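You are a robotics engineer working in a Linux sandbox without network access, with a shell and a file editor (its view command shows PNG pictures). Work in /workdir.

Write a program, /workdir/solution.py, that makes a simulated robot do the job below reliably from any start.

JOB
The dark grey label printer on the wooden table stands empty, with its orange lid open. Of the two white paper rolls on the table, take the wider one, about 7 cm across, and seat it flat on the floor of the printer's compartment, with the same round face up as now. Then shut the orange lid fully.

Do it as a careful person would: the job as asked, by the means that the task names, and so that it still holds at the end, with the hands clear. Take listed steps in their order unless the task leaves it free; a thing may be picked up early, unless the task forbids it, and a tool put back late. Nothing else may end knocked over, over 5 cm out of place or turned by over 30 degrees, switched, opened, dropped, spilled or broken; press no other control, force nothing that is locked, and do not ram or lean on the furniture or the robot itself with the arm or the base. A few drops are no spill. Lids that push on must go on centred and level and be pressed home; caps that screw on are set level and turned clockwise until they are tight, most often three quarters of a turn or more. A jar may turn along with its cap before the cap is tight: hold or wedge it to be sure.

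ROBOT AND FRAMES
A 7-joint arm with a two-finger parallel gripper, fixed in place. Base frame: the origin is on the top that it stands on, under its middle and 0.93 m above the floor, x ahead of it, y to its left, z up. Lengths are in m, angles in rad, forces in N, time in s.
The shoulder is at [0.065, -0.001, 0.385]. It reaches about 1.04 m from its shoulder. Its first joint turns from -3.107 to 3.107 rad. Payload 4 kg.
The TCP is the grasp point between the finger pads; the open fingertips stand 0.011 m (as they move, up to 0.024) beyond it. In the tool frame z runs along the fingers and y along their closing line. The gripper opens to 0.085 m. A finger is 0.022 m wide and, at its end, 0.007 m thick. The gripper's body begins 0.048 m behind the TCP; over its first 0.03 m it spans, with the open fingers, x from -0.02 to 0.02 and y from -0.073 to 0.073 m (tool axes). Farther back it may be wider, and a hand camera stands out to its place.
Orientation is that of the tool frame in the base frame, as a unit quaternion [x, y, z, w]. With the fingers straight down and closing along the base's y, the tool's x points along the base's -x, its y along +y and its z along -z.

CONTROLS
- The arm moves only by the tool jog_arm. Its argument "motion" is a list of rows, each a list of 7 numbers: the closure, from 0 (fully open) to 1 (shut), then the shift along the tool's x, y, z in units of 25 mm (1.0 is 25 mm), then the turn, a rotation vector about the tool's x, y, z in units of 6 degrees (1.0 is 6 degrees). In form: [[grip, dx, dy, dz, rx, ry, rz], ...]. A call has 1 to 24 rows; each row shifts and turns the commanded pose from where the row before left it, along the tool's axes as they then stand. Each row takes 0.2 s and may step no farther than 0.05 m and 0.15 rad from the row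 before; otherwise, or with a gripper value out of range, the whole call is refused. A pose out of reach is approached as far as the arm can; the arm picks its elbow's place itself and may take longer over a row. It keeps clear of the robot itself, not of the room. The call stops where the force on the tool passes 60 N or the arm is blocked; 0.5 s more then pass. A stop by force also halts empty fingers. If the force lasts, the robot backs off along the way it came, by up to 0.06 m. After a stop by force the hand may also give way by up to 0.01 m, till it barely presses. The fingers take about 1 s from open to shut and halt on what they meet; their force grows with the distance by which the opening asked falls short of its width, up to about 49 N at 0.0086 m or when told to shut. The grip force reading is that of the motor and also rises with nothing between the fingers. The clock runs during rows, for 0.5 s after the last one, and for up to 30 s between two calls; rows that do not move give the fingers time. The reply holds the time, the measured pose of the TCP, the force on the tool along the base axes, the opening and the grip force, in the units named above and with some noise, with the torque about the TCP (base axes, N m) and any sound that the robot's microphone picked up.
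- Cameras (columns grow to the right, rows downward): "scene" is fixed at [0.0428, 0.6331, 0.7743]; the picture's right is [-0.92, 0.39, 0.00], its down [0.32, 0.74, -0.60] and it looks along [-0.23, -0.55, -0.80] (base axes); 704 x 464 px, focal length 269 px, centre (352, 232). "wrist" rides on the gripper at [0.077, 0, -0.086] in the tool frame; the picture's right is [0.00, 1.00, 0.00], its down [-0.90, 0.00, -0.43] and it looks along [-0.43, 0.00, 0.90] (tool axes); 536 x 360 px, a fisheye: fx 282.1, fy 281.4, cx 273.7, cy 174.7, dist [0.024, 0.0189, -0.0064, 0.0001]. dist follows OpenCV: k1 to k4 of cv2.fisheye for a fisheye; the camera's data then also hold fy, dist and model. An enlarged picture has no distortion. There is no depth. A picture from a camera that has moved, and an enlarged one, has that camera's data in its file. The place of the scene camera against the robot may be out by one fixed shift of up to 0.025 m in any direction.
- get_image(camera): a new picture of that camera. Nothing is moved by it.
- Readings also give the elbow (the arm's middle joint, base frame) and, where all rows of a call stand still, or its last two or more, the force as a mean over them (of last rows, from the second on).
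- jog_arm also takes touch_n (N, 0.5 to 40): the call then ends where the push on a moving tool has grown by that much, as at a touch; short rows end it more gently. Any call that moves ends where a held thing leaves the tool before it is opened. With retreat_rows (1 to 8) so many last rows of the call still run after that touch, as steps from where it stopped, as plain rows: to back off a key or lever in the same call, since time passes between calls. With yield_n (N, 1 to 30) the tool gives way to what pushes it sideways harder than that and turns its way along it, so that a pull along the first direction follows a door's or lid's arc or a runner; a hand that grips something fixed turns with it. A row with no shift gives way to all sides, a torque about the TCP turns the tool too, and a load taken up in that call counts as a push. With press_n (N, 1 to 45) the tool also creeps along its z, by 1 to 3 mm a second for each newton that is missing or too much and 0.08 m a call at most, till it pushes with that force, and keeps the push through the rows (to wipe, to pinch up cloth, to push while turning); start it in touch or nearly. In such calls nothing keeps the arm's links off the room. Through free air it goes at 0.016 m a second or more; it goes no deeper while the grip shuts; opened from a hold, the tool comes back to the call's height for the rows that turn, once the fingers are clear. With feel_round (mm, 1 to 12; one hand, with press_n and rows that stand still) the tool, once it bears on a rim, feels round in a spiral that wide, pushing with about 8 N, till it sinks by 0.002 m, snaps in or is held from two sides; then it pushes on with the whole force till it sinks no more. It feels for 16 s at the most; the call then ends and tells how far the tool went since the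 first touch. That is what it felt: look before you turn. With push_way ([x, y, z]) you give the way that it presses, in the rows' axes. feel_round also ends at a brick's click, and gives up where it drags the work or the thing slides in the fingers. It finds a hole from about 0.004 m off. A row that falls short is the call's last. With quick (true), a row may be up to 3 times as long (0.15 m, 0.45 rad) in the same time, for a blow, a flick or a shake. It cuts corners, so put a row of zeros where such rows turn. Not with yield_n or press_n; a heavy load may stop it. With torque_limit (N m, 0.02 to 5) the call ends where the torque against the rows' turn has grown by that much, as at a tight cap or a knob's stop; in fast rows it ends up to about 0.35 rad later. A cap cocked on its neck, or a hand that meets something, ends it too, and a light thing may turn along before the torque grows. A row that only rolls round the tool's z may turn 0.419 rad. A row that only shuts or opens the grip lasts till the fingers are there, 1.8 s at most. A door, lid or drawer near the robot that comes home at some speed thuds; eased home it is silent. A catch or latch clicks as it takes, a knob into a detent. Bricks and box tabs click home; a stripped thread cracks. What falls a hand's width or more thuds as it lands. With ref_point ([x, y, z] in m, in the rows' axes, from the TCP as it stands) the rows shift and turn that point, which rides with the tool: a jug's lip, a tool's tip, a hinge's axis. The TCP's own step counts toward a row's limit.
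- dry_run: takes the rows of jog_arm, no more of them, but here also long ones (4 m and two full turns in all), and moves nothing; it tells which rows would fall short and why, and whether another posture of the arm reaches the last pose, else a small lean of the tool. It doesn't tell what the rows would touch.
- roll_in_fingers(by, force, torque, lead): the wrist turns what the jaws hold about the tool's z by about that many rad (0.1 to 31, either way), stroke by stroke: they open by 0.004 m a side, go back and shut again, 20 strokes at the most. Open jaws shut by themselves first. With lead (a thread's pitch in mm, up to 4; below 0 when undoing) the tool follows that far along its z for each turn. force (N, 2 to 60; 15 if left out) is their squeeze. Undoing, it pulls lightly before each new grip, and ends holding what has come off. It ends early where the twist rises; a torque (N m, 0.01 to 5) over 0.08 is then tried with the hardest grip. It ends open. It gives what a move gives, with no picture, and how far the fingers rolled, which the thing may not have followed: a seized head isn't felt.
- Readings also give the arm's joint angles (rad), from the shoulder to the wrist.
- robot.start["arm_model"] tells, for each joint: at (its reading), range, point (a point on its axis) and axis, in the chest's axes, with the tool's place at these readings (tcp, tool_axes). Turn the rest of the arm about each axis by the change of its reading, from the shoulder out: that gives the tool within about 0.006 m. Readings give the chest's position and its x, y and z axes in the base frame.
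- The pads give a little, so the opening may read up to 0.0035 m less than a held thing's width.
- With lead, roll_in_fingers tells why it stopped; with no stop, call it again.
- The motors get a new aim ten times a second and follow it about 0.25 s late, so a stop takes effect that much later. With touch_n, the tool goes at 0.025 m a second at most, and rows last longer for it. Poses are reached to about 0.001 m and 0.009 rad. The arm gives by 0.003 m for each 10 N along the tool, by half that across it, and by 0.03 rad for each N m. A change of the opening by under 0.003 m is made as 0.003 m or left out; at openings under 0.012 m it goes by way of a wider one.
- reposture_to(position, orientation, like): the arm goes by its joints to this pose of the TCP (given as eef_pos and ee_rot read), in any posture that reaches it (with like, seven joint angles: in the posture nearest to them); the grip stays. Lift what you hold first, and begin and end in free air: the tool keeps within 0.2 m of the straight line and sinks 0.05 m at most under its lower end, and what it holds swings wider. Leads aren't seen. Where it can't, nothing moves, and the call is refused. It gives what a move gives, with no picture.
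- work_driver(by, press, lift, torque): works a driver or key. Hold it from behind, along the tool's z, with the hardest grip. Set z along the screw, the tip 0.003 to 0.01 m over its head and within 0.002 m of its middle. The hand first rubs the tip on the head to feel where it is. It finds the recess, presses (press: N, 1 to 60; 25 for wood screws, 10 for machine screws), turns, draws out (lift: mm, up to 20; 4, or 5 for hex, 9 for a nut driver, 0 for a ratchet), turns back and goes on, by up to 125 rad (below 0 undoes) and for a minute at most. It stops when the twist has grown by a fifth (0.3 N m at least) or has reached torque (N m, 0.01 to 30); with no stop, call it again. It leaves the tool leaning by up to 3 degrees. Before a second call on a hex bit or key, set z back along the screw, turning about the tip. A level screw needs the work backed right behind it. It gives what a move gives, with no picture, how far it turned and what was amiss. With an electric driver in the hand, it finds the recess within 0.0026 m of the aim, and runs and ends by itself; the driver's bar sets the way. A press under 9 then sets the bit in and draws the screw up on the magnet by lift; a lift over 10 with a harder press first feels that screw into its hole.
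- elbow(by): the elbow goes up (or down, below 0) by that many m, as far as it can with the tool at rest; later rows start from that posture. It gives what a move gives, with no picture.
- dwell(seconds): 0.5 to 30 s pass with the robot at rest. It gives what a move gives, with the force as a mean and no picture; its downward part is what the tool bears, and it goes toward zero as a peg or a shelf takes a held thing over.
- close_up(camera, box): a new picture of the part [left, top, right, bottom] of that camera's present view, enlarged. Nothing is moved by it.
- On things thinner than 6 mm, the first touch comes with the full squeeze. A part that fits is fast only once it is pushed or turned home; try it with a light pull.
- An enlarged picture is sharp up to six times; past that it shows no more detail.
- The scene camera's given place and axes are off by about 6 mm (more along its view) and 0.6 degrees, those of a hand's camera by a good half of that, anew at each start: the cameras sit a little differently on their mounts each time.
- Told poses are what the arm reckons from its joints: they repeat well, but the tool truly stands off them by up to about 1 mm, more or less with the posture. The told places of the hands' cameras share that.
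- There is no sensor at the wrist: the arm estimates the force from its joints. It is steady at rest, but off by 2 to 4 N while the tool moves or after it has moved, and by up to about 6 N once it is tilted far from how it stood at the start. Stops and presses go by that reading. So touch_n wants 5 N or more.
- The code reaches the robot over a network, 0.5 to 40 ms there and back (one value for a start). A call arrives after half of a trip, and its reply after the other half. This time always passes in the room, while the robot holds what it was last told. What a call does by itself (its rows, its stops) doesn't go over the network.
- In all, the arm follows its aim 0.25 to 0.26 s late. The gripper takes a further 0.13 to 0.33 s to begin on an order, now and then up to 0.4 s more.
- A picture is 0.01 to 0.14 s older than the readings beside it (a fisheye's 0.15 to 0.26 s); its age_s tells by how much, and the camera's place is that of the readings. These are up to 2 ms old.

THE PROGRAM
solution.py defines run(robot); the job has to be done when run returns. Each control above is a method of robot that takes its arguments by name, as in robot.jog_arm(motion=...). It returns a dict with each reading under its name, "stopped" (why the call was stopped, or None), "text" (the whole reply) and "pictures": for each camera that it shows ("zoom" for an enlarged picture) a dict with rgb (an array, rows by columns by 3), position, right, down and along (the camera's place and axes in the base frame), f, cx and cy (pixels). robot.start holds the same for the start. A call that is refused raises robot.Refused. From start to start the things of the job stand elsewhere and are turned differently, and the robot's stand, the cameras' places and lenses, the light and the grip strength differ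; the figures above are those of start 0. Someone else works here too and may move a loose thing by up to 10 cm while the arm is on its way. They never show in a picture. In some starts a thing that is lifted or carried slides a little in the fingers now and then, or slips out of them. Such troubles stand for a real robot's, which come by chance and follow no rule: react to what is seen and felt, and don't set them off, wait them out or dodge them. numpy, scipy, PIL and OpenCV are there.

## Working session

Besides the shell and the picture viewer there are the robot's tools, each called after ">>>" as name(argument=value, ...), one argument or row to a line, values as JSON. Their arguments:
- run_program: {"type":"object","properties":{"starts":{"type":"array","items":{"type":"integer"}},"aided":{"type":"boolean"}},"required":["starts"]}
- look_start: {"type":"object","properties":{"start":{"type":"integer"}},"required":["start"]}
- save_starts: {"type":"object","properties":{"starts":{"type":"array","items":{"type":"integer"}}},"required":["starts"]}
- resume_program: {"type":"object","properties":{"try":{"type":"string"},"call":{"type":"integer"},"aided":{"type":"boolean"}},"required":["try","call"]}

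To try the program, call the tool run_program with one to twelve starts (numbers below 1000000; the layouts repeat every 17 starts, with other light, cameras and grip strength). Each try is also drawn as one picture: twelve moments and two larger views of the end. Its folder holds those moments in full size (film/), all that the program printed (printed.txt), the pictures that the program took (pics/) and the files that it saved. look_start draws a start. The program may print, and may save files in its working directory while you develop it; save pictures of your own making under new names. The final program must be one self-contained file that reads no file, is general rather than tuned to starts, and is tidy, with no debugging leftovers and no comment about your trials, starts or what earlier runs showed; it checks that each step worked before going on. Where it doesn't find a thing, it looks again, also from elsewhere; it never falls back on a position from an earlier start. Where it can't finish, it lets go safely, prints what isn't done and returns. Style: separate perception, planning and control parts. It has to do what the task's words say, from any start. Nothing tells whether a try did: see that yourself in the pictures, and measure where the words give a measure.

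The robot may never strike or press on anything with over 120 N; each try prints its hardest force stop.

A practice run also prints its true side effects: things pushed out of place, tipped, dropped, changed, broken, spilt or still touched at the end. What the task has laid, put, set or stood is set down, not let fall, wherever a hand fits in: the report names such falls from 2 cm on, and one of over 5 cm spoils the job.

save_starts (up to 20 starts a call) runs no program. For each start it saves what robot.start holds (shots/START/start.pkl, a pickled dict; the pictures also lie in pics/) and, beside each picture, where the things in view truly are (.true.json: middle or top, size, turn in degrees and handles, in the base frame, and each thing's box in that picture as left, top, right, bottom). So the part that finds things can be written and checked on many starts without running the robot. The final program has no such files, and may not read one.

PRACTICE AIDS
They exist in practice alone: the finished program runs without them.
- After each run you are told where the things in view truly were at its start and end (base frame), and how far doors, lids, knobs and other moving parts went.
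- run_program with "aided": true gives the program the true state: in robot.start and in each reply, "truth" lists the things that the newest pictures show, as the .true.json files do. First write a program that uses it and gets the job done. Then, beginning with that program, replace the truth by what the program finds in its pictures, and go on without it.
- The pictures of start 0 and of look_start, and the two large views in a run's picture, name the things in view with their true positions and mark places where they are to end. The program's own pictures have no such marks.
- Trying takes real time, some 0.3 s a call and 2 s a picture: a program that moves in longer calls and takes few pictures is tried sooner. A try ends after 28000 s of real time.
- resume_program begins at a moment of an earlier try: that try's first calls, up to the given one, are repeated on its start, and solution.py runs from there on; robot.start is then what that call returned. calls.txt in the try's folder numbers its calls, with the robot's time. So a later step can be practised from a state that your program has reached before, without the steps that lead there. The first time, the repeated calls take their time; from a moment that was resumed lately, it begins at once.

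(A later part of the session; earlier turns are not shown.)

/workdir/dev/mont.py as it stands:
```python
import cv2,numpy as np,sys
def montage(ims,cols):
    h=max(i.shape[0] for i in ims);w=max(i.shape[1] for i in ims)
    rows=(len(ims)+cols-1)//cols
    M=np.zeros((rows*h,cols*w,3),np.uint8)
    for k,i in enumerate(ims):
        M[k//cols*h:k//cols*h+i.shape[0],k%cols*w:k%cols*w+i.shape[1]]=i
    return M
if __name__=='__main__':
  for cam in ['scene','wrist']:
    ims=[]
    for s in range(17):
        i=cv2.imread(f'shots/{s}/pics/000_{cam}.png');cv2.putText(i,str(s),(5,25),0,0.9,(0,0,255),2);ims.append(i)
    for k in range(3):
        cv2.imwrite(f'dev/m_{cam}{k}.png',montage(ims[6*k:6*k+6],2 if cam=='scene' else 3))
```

View /workdir/dev/m_wrist0.png

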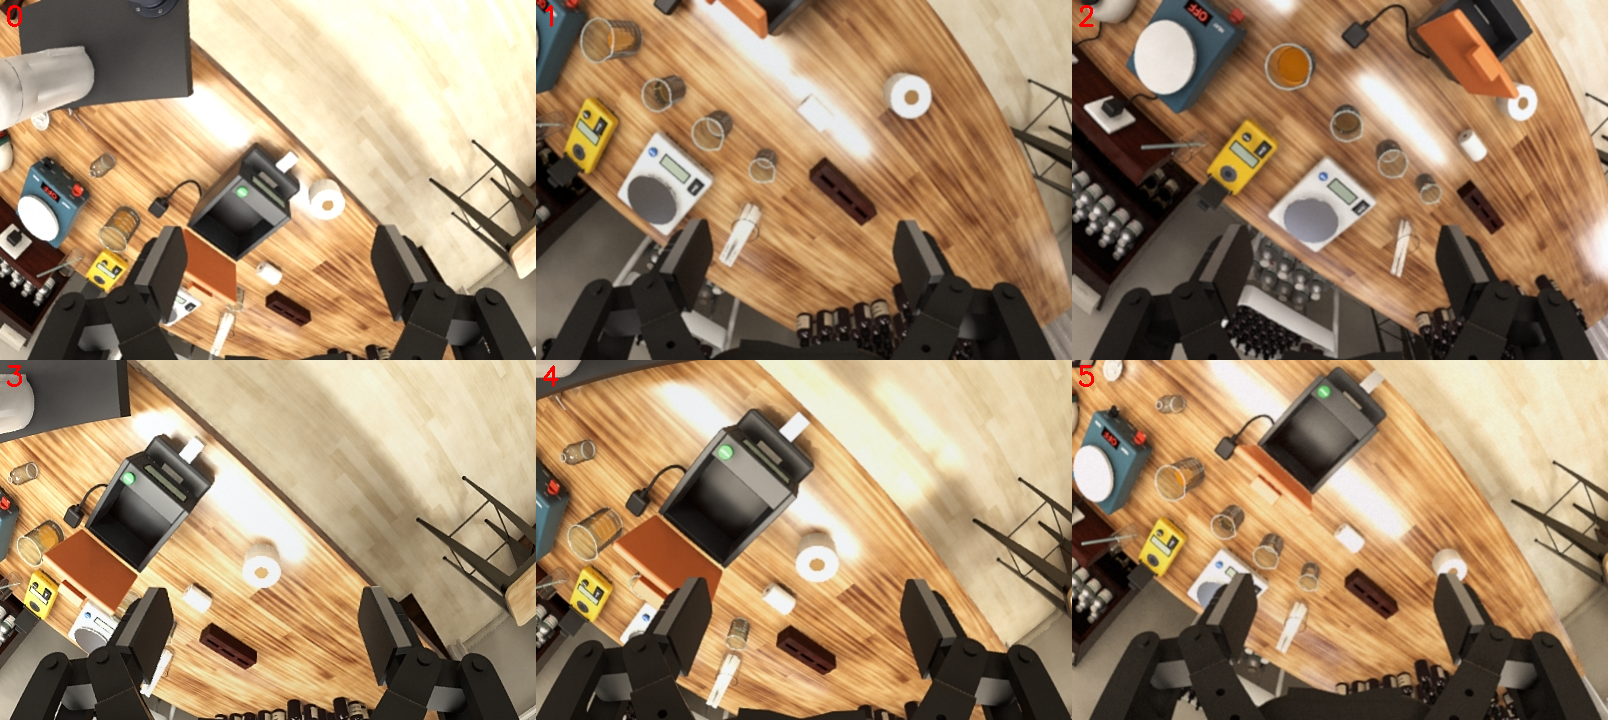

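```bash
cd /workdir; python3 -c "
import pickle,numpy as np
from scipy.spatial.transform import Rotation as R
np.set_printoptions(precision=4,suppress=True)
for s in range(17):
    d=pickle.load(open(f'shots/{s}/start.pkl','rb'))
    w=d['pictures']['wrist'];Rm=R.from_quat(d['ee_rot']).as_matrix()
    print(s,Rm.T@(w['position']-d['eef_pos']),Rm.T@w['along'],Rm.T@w['right'],w['f'],w['cx'],w['cy'],w['rgb'].shape,w.get('model'),d['joint angles'])
"
```

```text
0 [ 0.0766  0.0009 -0.086 ] [-0.4309 -0.0005  0.9024] [-0.0004  1.      0.0004] 282.1 273.7 174.7 (360, 536, 3) fisheye [1.358, 0.115, -0.024, 1.574, 0.003, 1.45, 1.759]
1 [ 0.0772 -0.0002 -0.0862] [-0.4301 -0.0009  0.9028] [-0.0027  1.     -0.0002] 282.1 273.7 174.7 (360, 536, 3) fisheye [0.29, 0.48, -0.426, 1.272, 0.195, 1.428, 2.445]
2 [ 0.0775 -0.0002 -0.0861] [-0.4288 -0.0006  0.9034] [-0.0002  1.      0.0006] 282.1 273.7 174.7 (360, 536, 3) fisheye [-0.787, 0.628, -1.62, 1.477, 0.632, 1.676, 2.374]
3 [ 0.0774  0.0001 -0.086 ] [-0.4313  0.0016  0.9022] [ 0.0008  1.     -0.0013] 282.1 273.7 174.7 (360, 536, 3) fisheye [1.286, 0.36, 0.054, 1.396, -0.019, 1.386, 1.911]
4 [ 0.0761  0.0003 -0.0863] [-0.4307 -0.0015  0.9025] [-0.0003  1.      0.0015] 282.1 273.7 174.7 (360, 536, 3) fisheye [0.995, 0.304, -0.061, 1.613, 0.019, 1.225, 2.084]
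5 [ 0.0771  0.0006 -0.086 ] [-0.4316  0.0012  0.9021] [ 0.0003  1.     -0.0012] 282.1 273.7 174.7 (360, 536, 3) fisheye [0.812, 0.243, 0.03, 1.344, -0.007, 1.555, 2.358]
6 [ 0.0778  0.0002 -0.0858] [-0.4311  0.0005  0.9023] [ 0.0003  1.     -0.0004] 282.1 273.7 174.7 (360, 536, 3) fisheye [-0.436, 0.543, -0.956, 1.454, 0.445, 1.372, 2.602]
7 [ 0.0765  0.0009 -0.086 ] [-0.4288  0.0002  0.9035] [-0.0009  1.     -0.0007] 282.1 273.7 174.7 (360, 536, 3) fisheye [2.175, -0.648, 1.415, 1.468, 0.651, 1.747, 2.477]
8 [ 0.0776  0.0004 -0.086 ] [-0.4301 -0.0005  0.9028] [0.0008 1.     0.0009] 282.1 273.7 174.7 (360, 536, 3) fisheye [1.042, 0.288, -0.051, 1.405, 0.014, 1.449, 2.051]
9 [ 0.0758  0.0006 -0.0845] [-0.4296  0.0015  0.903 ] [ 0.0013  1.     -0.0011] 282.1 273.7 174.7 (360, 536, 3) fisheye [0.885, 0.307, -0.086, 1.538, 0.026, 1.297, 2.169]
10 [ 0.0768 -0.0004 -0.0862] [-0.4294  0.0018  0.9032] [ 0.0017  1.     -0.0011] 282.1 273.7 174.7 (360, 536, 3) fisheye [0.319, 0.464, -0.391, 1.183, 0.173, 1.524, 2.463]
11 [ 0.0763  0.     -0.0859] [-0.4301 -0.0013  0.9028] [-0.0002  1.      0.0013] 282.1 273.7 174.7 (360, 536, 3) fisheye [1.333, 0.309, 0.037, 1.375, -0.01, 1.457, 1.845]
12 [ 0.0766  0.0007 -0.086 ] [-0.4294  0.0003  0.9031] [-0.0001  1.     -0.0004] 282.1 273.7 174.7 (360, 536, 3) fisheye [-0.628, 0.398, -1.047, 1.634, 0.356, 1.316, 2.665]
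13 [ 0.0771  0.0003 -0.086 ] [-0.4297  0.0018  0.903 ] [ 0.0015  1.     -0.0012] 282.1 273.7 174.7 (360, 536, 3) fisheye [-0.714, 0.656, -1.585, 1.459, 0.661, 1.665, 2.34]
14 [ 0.0771  0.0003 -0.0863] [-0.4292 -0.0008  0.9033] [-0.0013  1.      0.0004] 282.1 273.7 174.7 (360, 536, 3) fisheye [1.792, -0.581, 1.208, 1.702, 0.543, 1.656, 2.543]
15 [ 0.077  -0.0005 -0.0862] [-0.4302  0.0001  0.9028] [0.0016 1.     0.0007] 282.1 273.7 174.7 (360, 536, 3) fisheye [0.007, 0.295, -0.62, 1.546, 0.173, 1.353, 2.499]
16 [ 0.0763 -0.0006 -0.0859] [-0.4312  0.0007  0.9023] [ 0.0004  1.     -0.0005] 282.1 273.7 174.7 (360, 536, 3) fisheye [0.726, 0.456, -0.002, 1.244, 0.002, 1.442, 2.416]
```

```bash
cd /workdir; cat > dev/lib.py <<'E'
import numpy as np, cv2, pickle
from scipy.spatial.transform import Rotation as Rot
def pose(r): return np.array(r['eef_pos'],float), Rot.from_quat(r['ee_rot']).as_matrix()
def down(xdir, tilt=0.0):
    x=np.array([xdir[0],xdir[1],0.0]);x/=np.linalg.norm(x);z=np.array([0,0,-1.0])
    R=np.column_stack([x,np.cross(z,x),z])
    return R@Rot.from_rotvec([0,tilt,0]).as_matrix()
class Arm:
    def __init__(s,robot): s.r=robot; s.last=robot.start; s.grip=0.0
    def rows(s,p1,R1,step=0.04,turn=0.12,p0=None,R0=None):
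        if p0 is None: p0,R0=pose(s.last)
        rv=Rot.from_matrix(R0.T@R1).as_rotvec()
        n=int(max(1,np.ceil(np.linalg.norm(p1-p0)/step),np.ceil(np.linalg.norm(rv)/turn)))
        out=[];R=R0
        for k in range(n):
            d=R.T@(p1-p0)/n
            out.append([s.grip,*(d/0.025),*(rv/n/np.radians(6))])
            R=R@Rot.from_rotvec(rv/n).as_matrix()
        return [[float(v) for v in r] for r in out]
    def move(s,p1,R1,step=0.04,turn=0.12,**kw):
        p1=np.array(p1,float)
        rows=s.rows(p1,R1,step,turn)
        for k in range(0,len(rows),24):
            s.last=s.r.jog_arm(motion=rows[k:k+24],**kw)
            if s.last['stopped']: break
        p,R=pose(s.last)
        print('move',np.round(p1,4),'err',np.round(p-p1,4),np.round(Rot.from_matrix(R1.T@R).as_rotvec(),4),'F',s.last['ft_force'],s.last['stopped'],list(s.last.get('pictures',{})))
        return s.last
    def setgrip(s,g):
        s.grip=g; s.last=s.r.jog_arm(motion=[[g,0,0,0,0,0,0]]); print('grip',g,s.last['gripper_width'],s.last['gripper_force']); return s.last
def project(p,P):
    d=np.asarray(P,float)-p['position'];x,y,z=d@p['right'],d@p['down'],d@p['along']
    if p.get('model')=='fisheye':
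        r=np.hypot(x,y);t=np.arctan2(r,z);k=p['dist'];td=t*(1+k[0]*t**2+k[1]*t**4+k[2]*t**6+k[3]*t**8)
        s=td/np.maximum(r,1e-12)
        return np.stack([p['cx']+p['f']*x*s,p['cy']+p['fy']*y*s],-1)
    return np.stack([p['cx']+p['f']*x/z,p['cy']+p['f']*y/z],-1)
E
cat > dev/explore1.py <<'E'
def run(robot):
    A=Arm(robot)
    T={t['name']:t for t in robot.start['truth']}
    W=np.array(T['label printer roll well']['top']);f=np.array([-1,1,0])/2**.5;l=np.array([1,1,0])/2**.5
    roll=np.array(T['label roll']['centre'])
    z=np.array([0,0,1.])
    def snap(cam='wrist'):
        return robot.get_image(camera=cam)
    def zoom(P,h):
        s=robot.start['pictures']['scene'];u=project(s,P)
        try: return robot.close_up(camera='scene',box=[int(max(0,u[0]-h)),int(max(0,u[1]-h)),int(min(704,u[0]+h)),int(min(464,u[1]+h))])
        except robot.Refused as e: print(e)
    r=zoom(W+z*.05,80); print(r['text'])
    r=A.move(W+f*0.05+z*0.3,down(f)); print(r['text'])
    r=snap(); print(r['text'])
    A.move(W+f*0.05+z*0.17,down(f)); snap()
    r=robot.close_up(camera='wrist',box=[130,40,410,320]); print({k:v for k,v in r['pictures']['zoom'].items() if k!='rgb'},r['pictures']['zoom']['rgb'].shape)
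    A.move(W+f*0.12+z*0.17,down(f)); snap()
    A.move(W+f*0.05+z*0.30,down(f))
    A.move(W+l*0.15+z*0.25,down(l)); snap()
    A.move(W+l*0.17+z*0.13,down(l,-0.4)); snap()
    P=W+l*0.17+z*0.17
    for x in [l,(l+f),f,f-l]:
        A.move(P,down(x)); zoom(P+z*0.08,90)
    A.setgrip(1.0); zoom(P+z*0.05,70); snap()
    A.setgrip(0.0)
    A.move(roll+z*0.12,down(f)); snap()
E
cat dev/lib.py dev/explore1.py > solution.py
```

```text
(no output)
```

>>> run_program(
  starts=[3],
  aided=true,
)

```text
start 3: the program ran to its end; ended at 24 s after 27 calls; force stops 0; side effects: none; picture: runs/002_start3/film.png
truly, at the start (base frame, m): label roll middle [0.418, 0.415, 0.026], turned 147.0 degrees; label printer roll well top [0.29, 0.205, 0.05], turned -135.0 degrees; label printer lid middle [0.332, 0.163, 0.182], turned to 79.8 degrees (shut 0.0, open 100.0); label printer print button middle [0.211, 0.228, 0.121], slid to -0.0 (shut 0.0, open 0.003); label printer middle [0.255, 0.24, 0.058], turned -135.0 degrees
truly, at the end (base frame, m): label roll middle [0.418, 0.415, 0.026], turned 147.0 degrees; label printer roll well top [0.29, 0.205, 0.05], turned -135.0 degrees; label printer lid middle [0.332, 0.163, 0.182], turned to 79.8 degrees (shut 0.0, open 100.0); till roll middle [0.509, 0.269, 0.02], turned -135.0 degrees; label printer middle [0.255, 0.24, 0.058], turned -135.0 degrees; label printer print button middle [0.211, 0.228, 0.121], slid to -0.0 (shut 0.0, open 0.003); blotter stand middle [0.665, 0.325, 0.02], turned -135.0 degrees; glass beaker middle [0.601, 0.177, 0.03], turned -135.0 degrees; glass beaker middle [0.53, 0.092, 0.036], turned -145.0 degrees; blotter glass middle [0.718, 0.138, 0.038], turned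 -135.0 degrees; glass beaker middle [0.46, 0.007, 0.036], turned -125.0 degrees; label printer plug middle [0.303, 0.022, 0.022], turned -134.0 degrees; blotter strip middle [0.722, 0.119, 0.071], turned -138.0 degrees; blotter strip middle [0.736, 0.134, 0.071], turned -132.0 degrees; blotter strip middle [0.73, 0.125, 0.067], turned -135.0 degrees
truly, parts that move: label printer lid turns from 0 (shut) to 100 (open) degrees: 79.8 at the start, 79.8 to 79.8 on the way, 79.8 at the end; label printer print button slides from 0 (shut) to 3 (open) mm: -0 at the start, -0 to -0 on the way, -0 at the end; balance power switch turns from -10 (shut) to 10 (open) degrees: -10 at the start, -10 to -10 on the way, -10 at the end
2.90 times; it has an f, cx and cy of its own
move [0.2546 0.2404 0.35  ] err [ 0.0001 -0.0008 -0.0003] [-0.0029  0.0034  0.0031] F [-0.9, 1.4, -0.3] None []
clock: 2.0
eef_pos: [0.2547, 0.2396, 0.3497]
ee_rot: [0.384, 0.923, 0.002, -0.001]
ft_force: [-0.9, 1.4, -0.3]
wrist_torque: [-0.28, 0.07, 0.1]
gripper_width: 0.0851
gripper_force: 0.2
joint angles: [1.084, 0.066, 0.216, 1.988, -0.019, 1.089, 1.494]
elbow: [0.078, 0.0231, 0.805]
joints allow a turn about the tool's z of: [4.538, -1.571]
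chest position: [-0.0001, 0.0001, 0.3848]
chest axes: [[1.0, 0.0, 0.0], [0.0, 1.0, 0.0], [0.0, 0.0, 1.0]]
taken
move [0.2546 0.2404 0.22  ] err [-0.0004 -0.0002 -0.0002] [ 0.      0.     -0.0014] F [0.2, 0.2, 1.9] None []
{'position': array([0.1996, 0.2947, 0.3059]), 'right': array([0.7063, 0.7079, 0.0011]), 'down': array([ 0.6388, -0.6379,  0.4301]), 'along': array([ 0.3053, -0.303 , -0.9028]), 'f': 454.1, 'cx': 276.1, 'cy': 255.8, 'age_s': 0.239} (536, 536, 3)
move [0.2051 0.2899 0.22  ] err [-0.0005  0.0003  0.0001] [ 0.0003 -0.0045  0.0005] F [-0.7, 0.4, 1.8] None []
move [0.2546 0.2404 0.35  ] err [ 0.0016 -0.0005  0.0008] [-0.0011  0.0026  0.0005] F [-0.3, 1.3, -0.7] None []
move [0.3961 0.3111 0.3   ] err [ 0.0001  0.0004 -0.0013] [-0.004  -0.006   0.0014] F [-1.7, 1.8, -0.2] None []
move [0.4102 0.3252 0.18  ] err [-0.0008  0.0005  0.0003] [-0.0004 -0.0007 -0.0039] F [-1.9, 0.2, 1.3] None []
move [0.4102 0.3252 0.22  ] err [-0.0001  0.0003  0.0001] [-0.0023  0.0055 -0.0005] F [-0.7, -1.9, -0.9] None []
move [0.4102 0.3252 0.22  ] err [0.0001 0.0004 0.0004] [0.     0.0028 0.0028] F [-0.3, -0.2, 0.9] None []
move [0.4102 0.3252 0.22  ] err [ 0.0009 -0.0001 -0.0006] [ 0.0008  0.0018 -0.0014] F [-0.7, 0.3, 1.2] None []
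move [0.4102 0.3252 0.22  ] err [-0.0005 -0.0002 -0.    ] [0.004 0.    0.   ] F [-0.3, 1.2, 1.0] None []
grip 1.0 0.0 43.3
grip 0.0 0.0851 0.0
move [0.418 0.415 0.146] err [0.0002 0.0001 0.0003] [0.006  0.004  0.0005] F [0.4, -0.7, 0.4] None []
```

```bash
cd /workdir; ls runs/002_start3 runs/002_start3/pics; cat runs/002_start3/calls.txt | cut -c1-200; cat runs/002_start3/pics/*wrist.json | head -c 600
```

```text
runs/002_start3:
calls.txt
film
film.png
pics
printed.txt
solution.py

runs/002_start3/pics:
000_scene.json
000_scene.png
000_wrist.json
000_wrist.png
001_zoom.json
001_zoom.png
003_wrist.json
003_wrist.png
005_wrist.json
005_wrist.png
006_zoom.json
006_zoom.png
008_wrist.json
008_wrist.png
012_wrist.json
012_wrist.png
014_wrist.json
014_wrist.png
017_zoom.json
017_zoom.png
019_zoom.json
019_zoom.png
021_zoom.json
021_zoom.png
024_zoom.json
024_zoom.png
026_zoom.json
026_zoom.png
027_wrist.json
027_wrist.png
031_wrist.json
031_wrist.png
1 0.1 s close_up
2 2.0 s jog_arm
3 2.0 s get_image
4 3.3 s jog_arm
5 3.4 s get_image
6 3.4 s close_up
7 4.3 s jog_arm
8 4.3 s get_image
9 5.7 s jog_arm
10 9.0 s jog_arm
11 9.0 s get_image
12 10.3 s jog_arm
13 10.4 s get_image
14 11.7 s jog_arm
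15 11.7 s close_up
16 13.7 s jog_arm
17 13.7 s close_up
18 15.6 s jog_arm
19 15.6 s close_up
20 17.7 s jog_arm
21 17.8 s close_up
22 19.7 s jog_arm
23 19.7 s close_up
24 19.7 s get_image
25 21.7 s jog_arm
26 23.6 s jog_arm
27 23.6 s get_image
{"position": [0.1258, 0.4345, 0.4973], "right": [-0.0008, 1.0, 0.0013], "down": [0.9022, 0.0001, 0.4313], "along": [0.4313, 0.0016, -0.9022], "f": 282.1, "cx": 273.7, "cy": 174.7, "fy": 281.4, "dist": [0.024, 0.0189, -0.0064, 0.0001], "model": "fisheye", "age_s": 0.241}{"position": [0.2001, 0.2943, 0.436], "right": [0.7095, 0.7047, 0.0033], "down": [0.6358, -0.6423, 0.4281], "along": [0.3038, -0.3016, -0.9038], "f": 282.1, "cx": 273.7, "cy": 174.7, "fy": 281.4, "dist": [0.024, 0.0189, -0.0064, 0.0001], "model": "fisheye", "age_s": 0.256}{"position": [0.1996, 0.2947, 0.3058], "right": [0.7062, 
```

```bash
cd /workdir; python3 -c "
import cv2,sys,glob
sys.path.insert(0,'dev')
from mont import montage
d='runs/002_start3/pics/'
cv2.imwrite('dev/a.png',montage([cv2.imread(d+n+'_wrist.png') for n in ['003','005','008','012','014','027','031']],3))
cv2.imwrite('dev/b.png',montage([cv2.imread(d+n+'_zoom.png') for n in ['001','017','019','021','024','026']],3))
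"
```

```text
(no output)
```

View /workdir/dev/a.png

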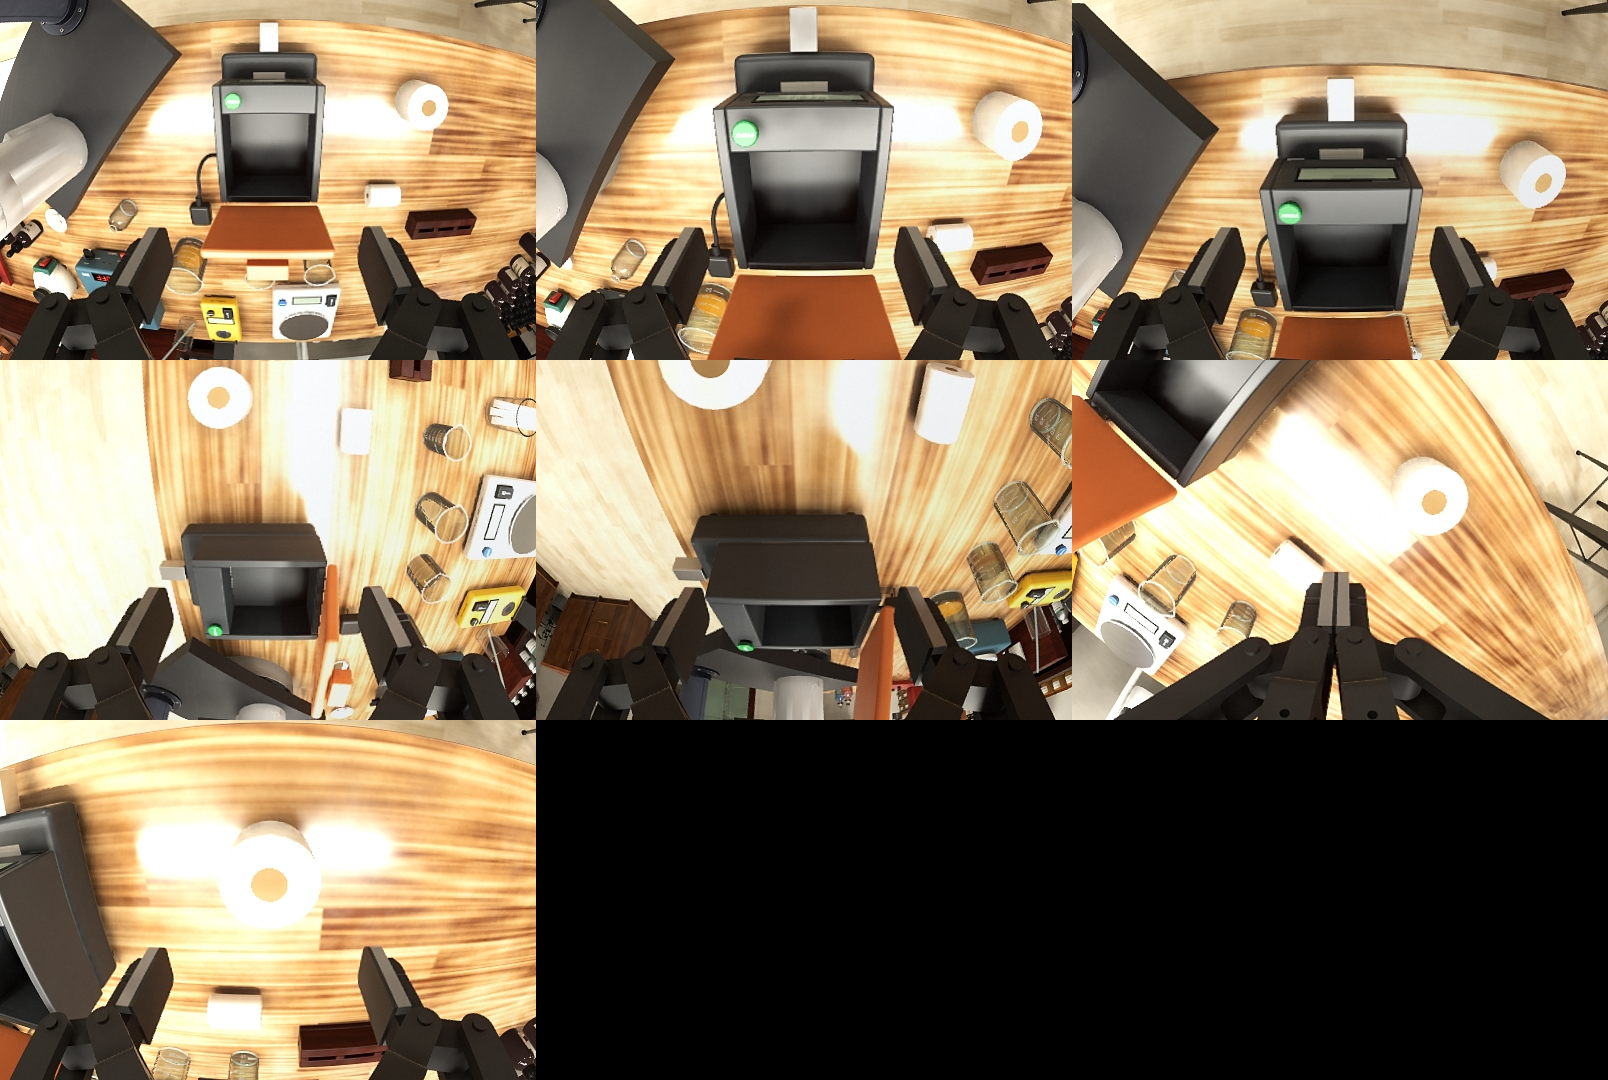

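View /workdir/dev/b.png

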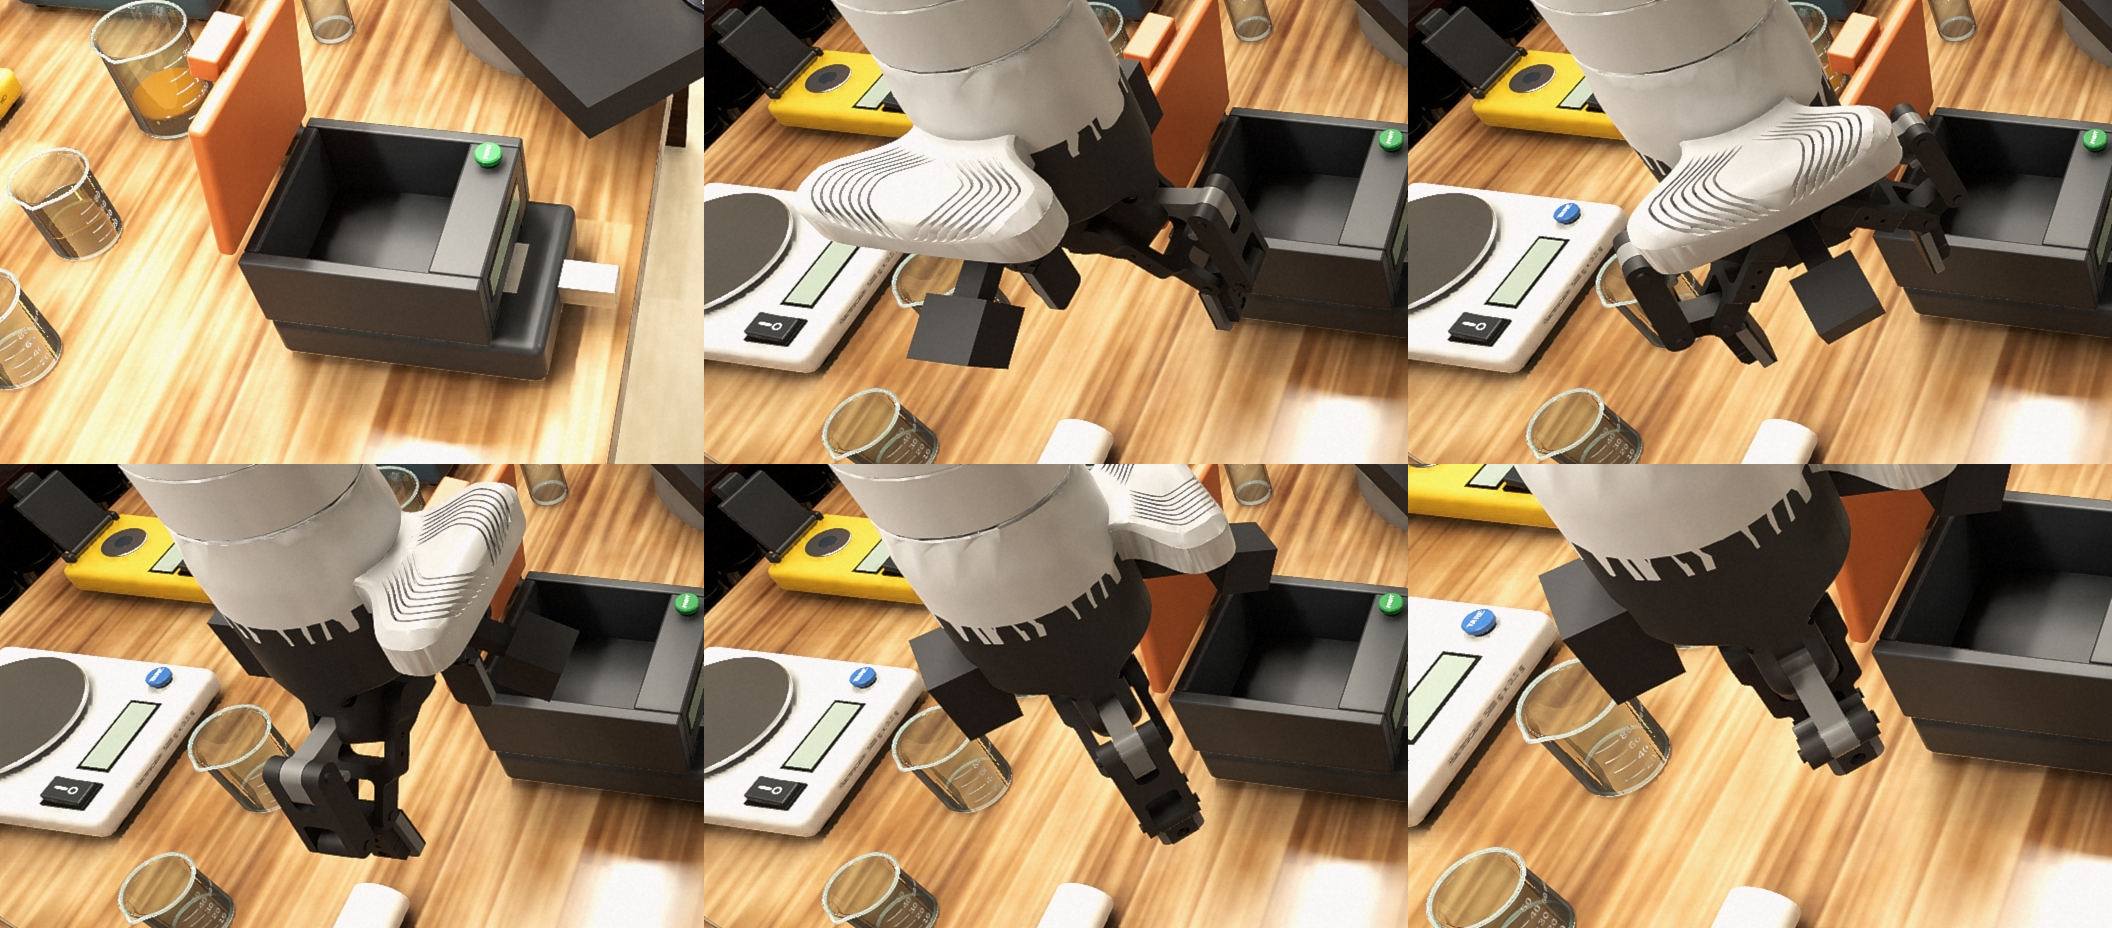

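```bash
cd /workdir; cat > dev/io_.py <<'E'
import json,cv2,numpy as np,sys
sys.path.insert(0,'/workdir/dev')
from lib import project
from mont import montage
def load(path):
    p=json.load(open(path+'.json'))
    for k in ('position','right','down','along','dist'):
        if k in p: p[k]=np.array(p[k],float)
    p['rgb']=cv2.imread(path+'.png')[:,:,::-1].copy()
    return p
def rect(p,O,U,V,ur,vr,res,grid=0.01,gamma=1):
    u=np.arange(ur[0],ur[1],res);v=np.arange(vr[0],vr[1],res)
    P=O+u[None,:,None]*U+v[:,None,None]*V
    q=project(p,P).astype(np.float32)
    im=cv2.remap(p['rgb'],q[...,0],q[...,1],cv2.INTER_CUBIC)[:,:,::-1].copy()
    im=(255*(im/255.)**gamma).astype(np.uint8)
    if grid:
        ov=im.copy()
        for g in np.arange(np.ceil(ur[0]/grid),ur[1]/grid):
            x=int(round((g*grid-ur[0])/res));cv2.line(ov,(x,0),(x,im.shape[0]),(255,255,0) if g%5 else (0,0,255),1);cv2.putText(im,str(int(g)),(x,12),0,.35,(255,0,0),1)
        for g in np.arange(np.ceil(vr[0]/grid),vr[1]/grid):
            y=int(round((g*grid-vr[0])/res));cv2.line(ov,(0,y),(im.shape[1],y),(255,255,0) if g%5 else (0,0,255),1);cv2.putText(im,str(int(g)),(0,y),0,.35,(255,0,0),1)
        im=cv2.addWeighted(im,.75,ov,.25,0)
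    return im
E
python3 -c "
import sys;sys.path.insert(0,'dev')
from io_ import *
d='runs/002_start3/pics/'
W=np.array([0.2899,0.2051,0.115]);f=np.array([-1,1,0])/2**.5;l=np.array([1,1,0])/2**.5
ims=[rect(load(d+n),W,l,-f,(-.09,.09),(-.12,.09),.0003,gamma=.6) for n in ['005_wrist','003_wrist','012_wrist']]
cv2.imwrite('dev/a.png',montage(ims,3))
z=np.array([0,0,1.]);P=np.array([0.4097,0.3252,0.22]);x=(f-l)/2**.5
ims=[rect(load(d+'024_zoom'),P,x,-z,(-.11,.12),(-.2,.04),.0004,gamma=.6),
rect(load(d+'001_zoom'),W*[1,1,0]+l*.065,f,-z,(-.12,.15),(-.26,.0),.0004,gamma=.6),
rect(load(d+'001_zoom'),W*[1,1,0]+l*.0,f,-z,(-.12,.15),(-.26,.0),.0004,gamma=.6)]
cv2.imwrite('dev/b.png',montage(ims,3))
"
```

```text
(no output)
```

View /workdir/dev/a.png

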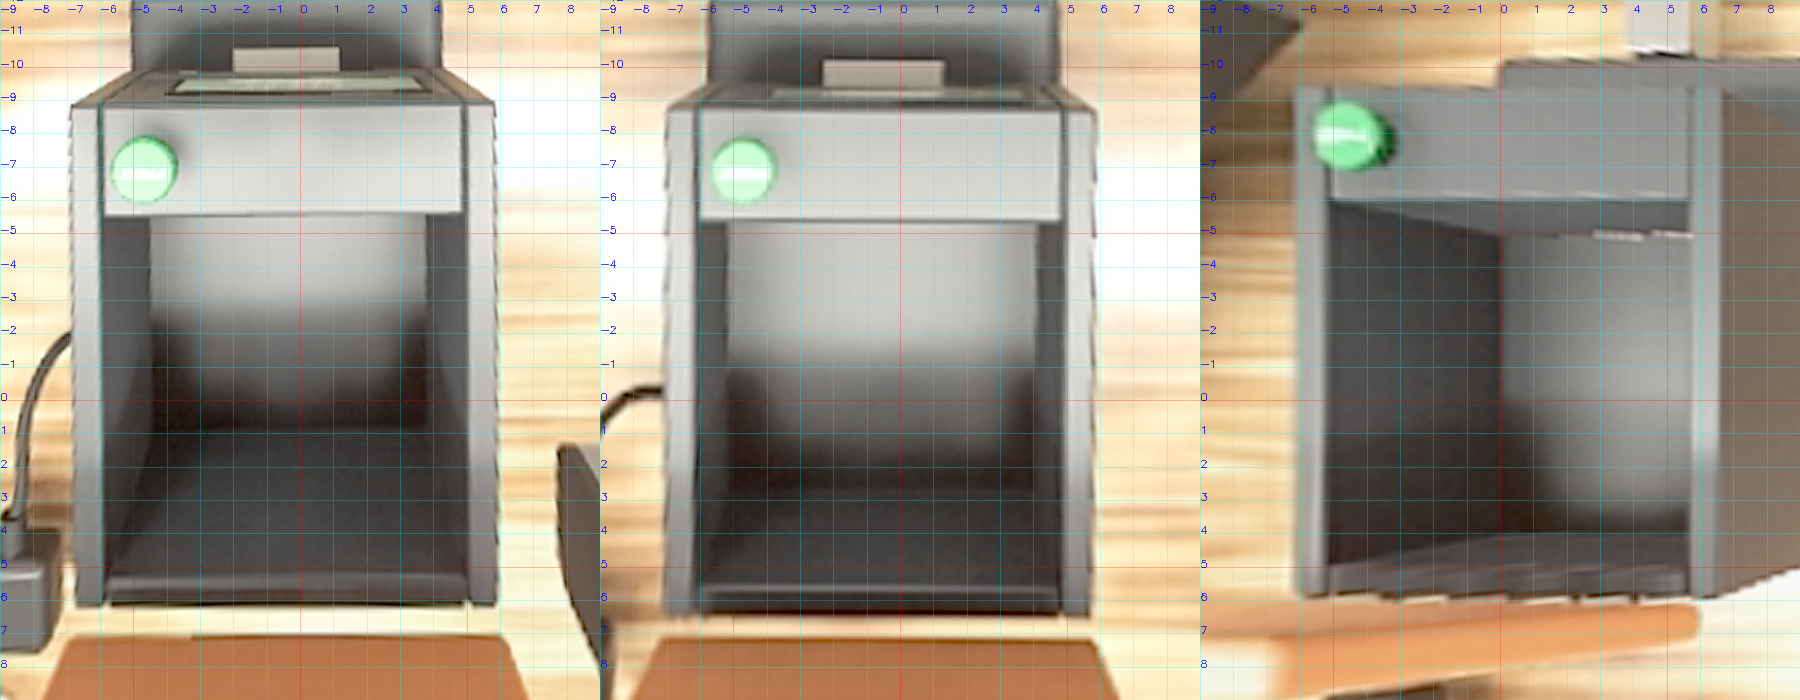

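View /workdir/dev/b.png

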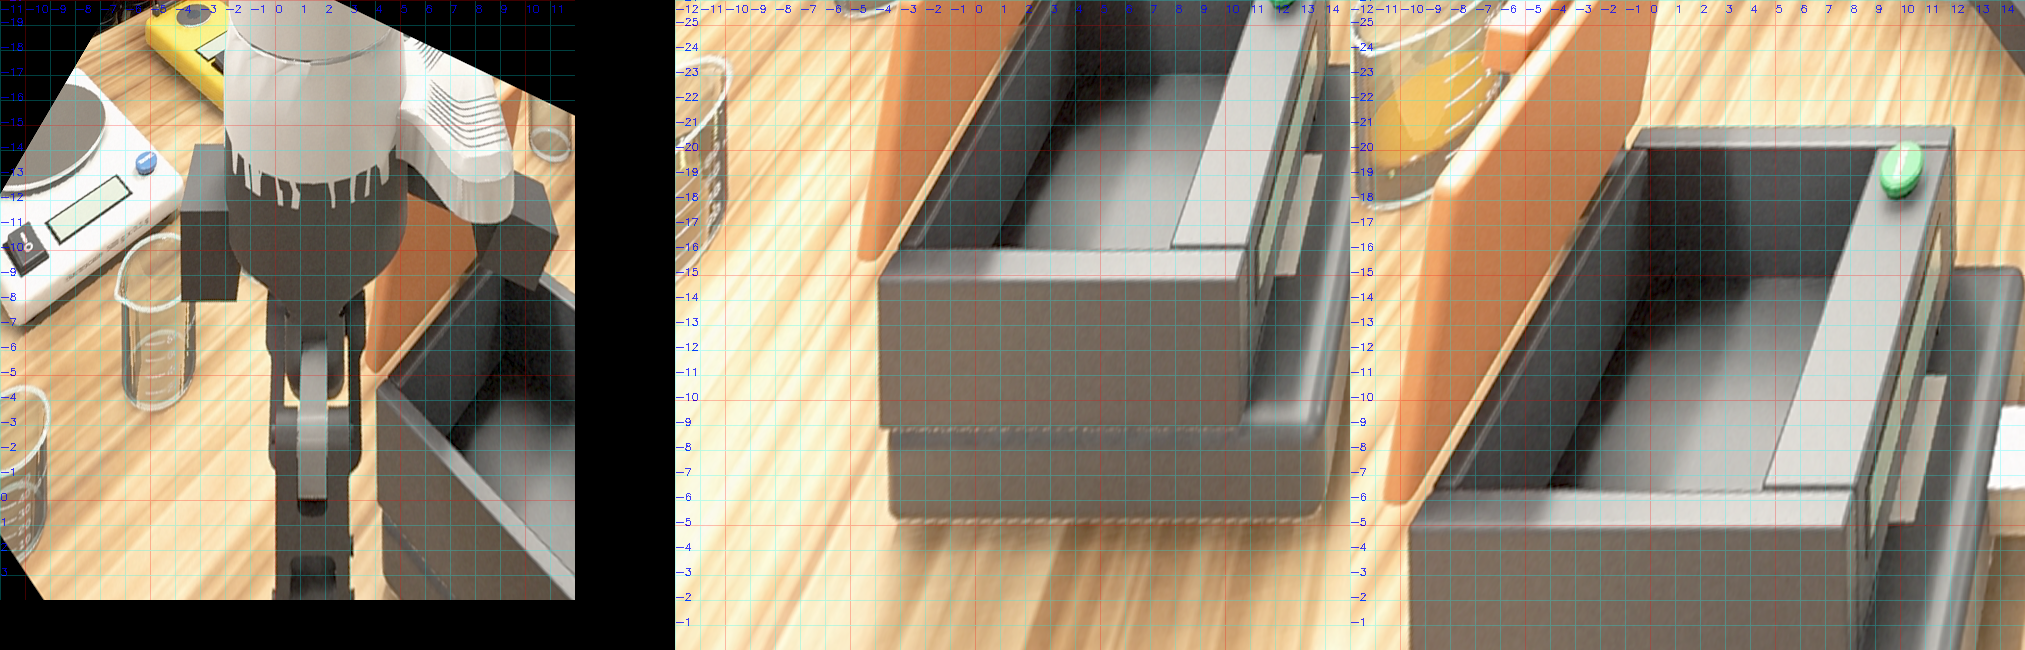

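```bash
cd /workdir; cat > dev/aided1.py <<'E'
def run(robot):
    A=Arm(robot)
    T={t['name']:t for t in robot.start['truth']}
    pv=np.array(T['label printer lid']['pivot'])
    f=np.array([-1,1,0])/2**.5;l=np.array([1,1,0])/2**.5;z=np.array([0,0,1.])
    W=np.array(T['label printer roll well']['top'])*[1,1,0]
    roll=np.array(T['label roll']['centre'])*[1,1,0]
    def snap(cam='wrist'):
        r=robot.get_image(camera=cam)
        print('  truth',[(t['name'][-6:],t.get('now'),t.get('centre'),t.get('tilt')) for t in r['truth'] if t['name'] in('label roll','label printer lid','label printer')])
        return r
    def zoom(P,h):
        s=robot.start['pictures']['scene'];u=project(s,P)
        try: return robot.close_up(camera='scene',box=[int(max(0,u[0]-h*1.5)),int(max(0,u[1]-h)),int(min(704,u[0]+h*1.5)),int(min(464,u[1]+h))])
        except robot.Refused as e: print(e)
    tilt=np.radians(13)
    # lean the body to the front: z axis points backwards
    Rg=down(f,-tilt); print(Rg)
    A.move(roll+z*0.2,Rg)
    A.move(roll+z*0.12,Rg); r=snap()
    roll=np.array([t for t in r['truth'] if t['name']=='label roll'][0]['centre'])*[1,1,0]
    A.move(roll+z*0.08,Rg)
    A.move(roll+z*0.041,Rg,step=0.01); snap()
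    A.setgrip(0.25); snap()
    A.move(roll+z*0.20,Rg,step=0.02); snap(); print(A.last['text'])
    A.move(W+z*0.20,Rg,step=0.02); snap()
    A.move(W+z*0.11,Rg,step=0.01); snap(); zoom(W+z*.15,60)
    r=A.move(W+z*0.085,Rg,step=0.005,touch_n=6); print(r['text']); zoom(W+z*.15,60)
    A.setgrip(0.04); snap()
    A.move(W+z*0.2,Rg,step=0.01); snap()
    Rd=down(f)
    A.move(W+z*0.30+f*0.0,Rd); snap()
    A.setgrip(0.15)
    def tip(a,along=0.105,n=0.008):
        a=np.radians(a)
        e=pv+(f*np.cos(a)+z*np.sin(a))*along+(-f*np.sin(a)+z*np.cos(a))*n
        return e-f*0.011+z*0.014
    p=tip(80,n=0.025)
    A.move(p*[1,1,0]+z*0.30,Rd); snap()
    A.move(p,Rd,step=0.01); snap(); zoom(W+z*.17,60)
    for a in [80,75,70,60,50,40,30,20,10,6,3,1,0,-1,-2,-3]:
        r=A.move(tip(a),Rd,step=0.005); print(a,r['text'].split('\n')[-1], r['gripper_width']); snap()
        if a in(60,20,0): zoom(W+z*.15,60)
        if r['ft_force'][2]>40: break
    print(r['text'])
    A.move(W+z*0.2,Rd,step=0.01); snap()
    A.move(W+z*0.25-f*.04,Rd); snap(); zoom(W+z*.1,50)
E
cat dev/lib.py dev/aided1.py > solution.py
```

```text
(no output)
```

>>> run_program(
  starts=[3],
  aided=true,
)

```text
start 3: the program ran to its end; ended at 49 s after 67 calls; force stops 0; side effects: none; picture: runs/003_start3/film.png
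truly, at the start (base frame, m): label roll middle [0.418, 0.415, 0.026], turned 147.0 degrees; label printer roll well top [0.29, 0.205, 0.05], turned -135.0 degrees; label printer lid middle [0.332, 0.163, 0.182], turned to 79.8 degrees (shut 0.0, open 100.0); label printer print button middle [0.211, 0.228, 0.121], slid to -0.0 (shut 0.0, open 0.003); label printer middle [0.255, 0.24, 0.058], turned -135.0 degrees
truly, at the end (base frame, m): label roll middle [0.457, 0.372, 0.026], turned 153.0 degrees; label printer lid middle [0.292, 0.203, 0.122], turned to -0.0 degrees (shut 0.0, open 100.0); label printer print button middle [0.211, 0.228, 0.121], slid to -0.0 (shut 0.0, open 0.003); label printer middle [0.255, 0.24, 0.058], turned -135.0 degrees; label printer cord middle [0.284, 0.106, 0.015]; label printer plug middle [0.303, 0.022, 0.022], turned -134.0 degrees; glass beaker middle [0.46, 0.007, 0.036], turned -125.0 degrees; till roll middle [0.509, 0.269, 0.02], turned -135.0 degrees; glass beaker middle [0.53, 0.092, 0.036], turned -145.0 degrees; mixing beaker middle [0.354, -0.085, 0.048], turned -135.0 degrees; glass beaker middle [0.601, 0.177, 0.03], turned -135.0 degrees; spray flacon middle [0.198, -0.099, 0.037], turned -135.0 degrees; balance tare button middle [0.571, -0.039, 0.038], slid to -0.0 (shut 0.0, open 0.003); balance power switch middle [0.647, 0.037, 0.037], turned to -10.0 degrees (shut -10.0, open 10.0); stirrer heat dial middle [0.258, -0.187, 0.038], turned to 0.0 degrees (shut 0.0, open 180.0); refractometer power switch middle [0.513, -0.157, 0.041], turned to -10.0 degrees (shut -10.0, open 10.0)
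truly, parts that move: label printer lid turns from 0 (shut) to 100 (open) degrees: 79.8 at the start, -0 to 79.8 on the way, -0 at the end; label printer print button slides from 0 (shut) to 3 (open) mm: -0 at the start, -0 to -0 on the way, -0 at the end; balance power switch turns from -10 (shut) to 10 (open) degrees: -10 at the start, -10 to -10 on the way, -10 at the end; balance tare button slides from 0 (shut) to 3 (open) mm: -0 at the start, -0 to -0 on the way, -0 at the end; stirrer heat dial turns from 0 (shut) to 180 (open) degrees: 0 at the start, 0 to 0 on the way, 0 at the end; refractometer power switch turns from -10 (shut) to 10 (open) degrees: -10 at the start, -10 to -10 on the way, -10 at the end
0.0725
  truth [('l roll', None, [0.457, 0.372, 0.026], 0), ('er lid', 2.4, [0.292, 0.203, 0.125], None), ('rinter', None, [0.255, 0.24, 0.058], 0)]
move [0.2706 0.2244 0.1418] err [ 0.0008 -0.0003  0.0035] [ 0.0034  0.0029 -0.0014] F [1.5, -1.9, 12.1] None []
1 chest axes: [[1.0, 0.0, 0.0001], [0.0, 1.0, 0.0001], [-0.0001, -0.0001, 1.0]] 0.0731
  truth [('l roll', None, [0.457, 0.372, 0.026], 0), ('er lid', 1.8, [0.292, 0.203, 0.124], None), ('rinter', None, [0.255, 0.24, 0.058], 0)]
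move [0.2705 0.2245 0.14  ] err [ 0.0007 -0.0002  0.0024] [ 0.0018 -0.0008 -0.0014] F [-0.2, -1.7, 18.0] None []
0 heard: click 0.072
  truth [('l roll', None, [0.457, 0.372, 0.026], 0), ('er lid', -0.0, [0.292, 0.203, 0.122], None), ('rinter', None, [0.255, 0.24, 0.058], 0)]
move [0.2704 0.2246 0.1382] err [0.0004 0.     0.0059] [-0.0008 -0.0018 -0.0014] F [-1.3, -6.7, 39.7] None []
-1 chest axes: [[1.0, 0.0, 0.0004], [0.0, 1.0, 0.0003], [-0.0004, -0.0003, 1.0]] 0.0672
  truth [('l roll', None, [0.457, 0.372, 0.026], 0), ('er lid', -0.0, [0.292, 0.203, 0.122], None), ('rinter', None, [0.255, 0.24, 0.058], 0)]
move [0.2704 0.2246 0.1363] err [0.0005 0.0002 0.0044] [-0.0026 -0.0011  0.0005] F [-1.2, -6.8, 47.3] None []
-2 chest axes: [[1.0, 0.0, 0.0004], [0.0, 1.0, 0.0004], [-0.0004, -0.0004, 1.0]] 0.0748
  truth [('l roll', None, [0.457, 0.372, 0.026], 0), ('er lid', -0.0, [0.292, 0.203, 0.122], None), ('rinter', None, [0.255, 0.24, 0.058], 0)]
clock: 46.0
eef_pos: [0.2709, 0.2248, 0.1407]
ee_rot: [0.383, 0.924, 0.001, 0.001]
ft_force: [-1.2, -6.8, 47.3]
wrist_torque: [-0.38, 0.1, -0.02]
gripper_width: 0.0748
gripper_force: 25.1
joint angles: [0.976, 0.527, 0.215, 2.311, -0.335, 0.328, 1.883]
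elbow: [0.1842, 0.173, 0.748]
joints allow a turn about the tool's z of: [5.934, -2.793]
chest position: [-0.0002, -0.0, 0.3848]
chest axes: [[1.0, 0.0, 0.0004], [0.0, 1.0, 0.0004], [-0.0004, -0.0004, 1.0]]
move [0.29  0.205 0.2  ] err [-0.0114  0.0094 -0.044 ] [-0.0014  0.0071  0.0031] F [-1.7, 0.4, 0.9] stopped in row 4: the held thing left the tool; the commanded pose is now the measured one []
  truth [('l roll', None, [0.457, 0.372, 0.026], 0), ('er lid', -0.0, [0.292, 0.203, 0.122], None), ('rinter', None, [0.255, 0.24, 0.058], 0)]
move [0.3183 0.1767 0.25  ] err [-0.0001 -0.0013  0.0003] [-0.0008 -0.0018  0.005 ] F [-0.5, 0.0, 0.3] None []
  truth [('l roll', None, [0.457, 0.372, 0.026], 0), ('er lid', -0.0, [0.292, 0.203, 0.122], None), ('rinter', None, [0.255, 0.24, 0.058], 0)]
```

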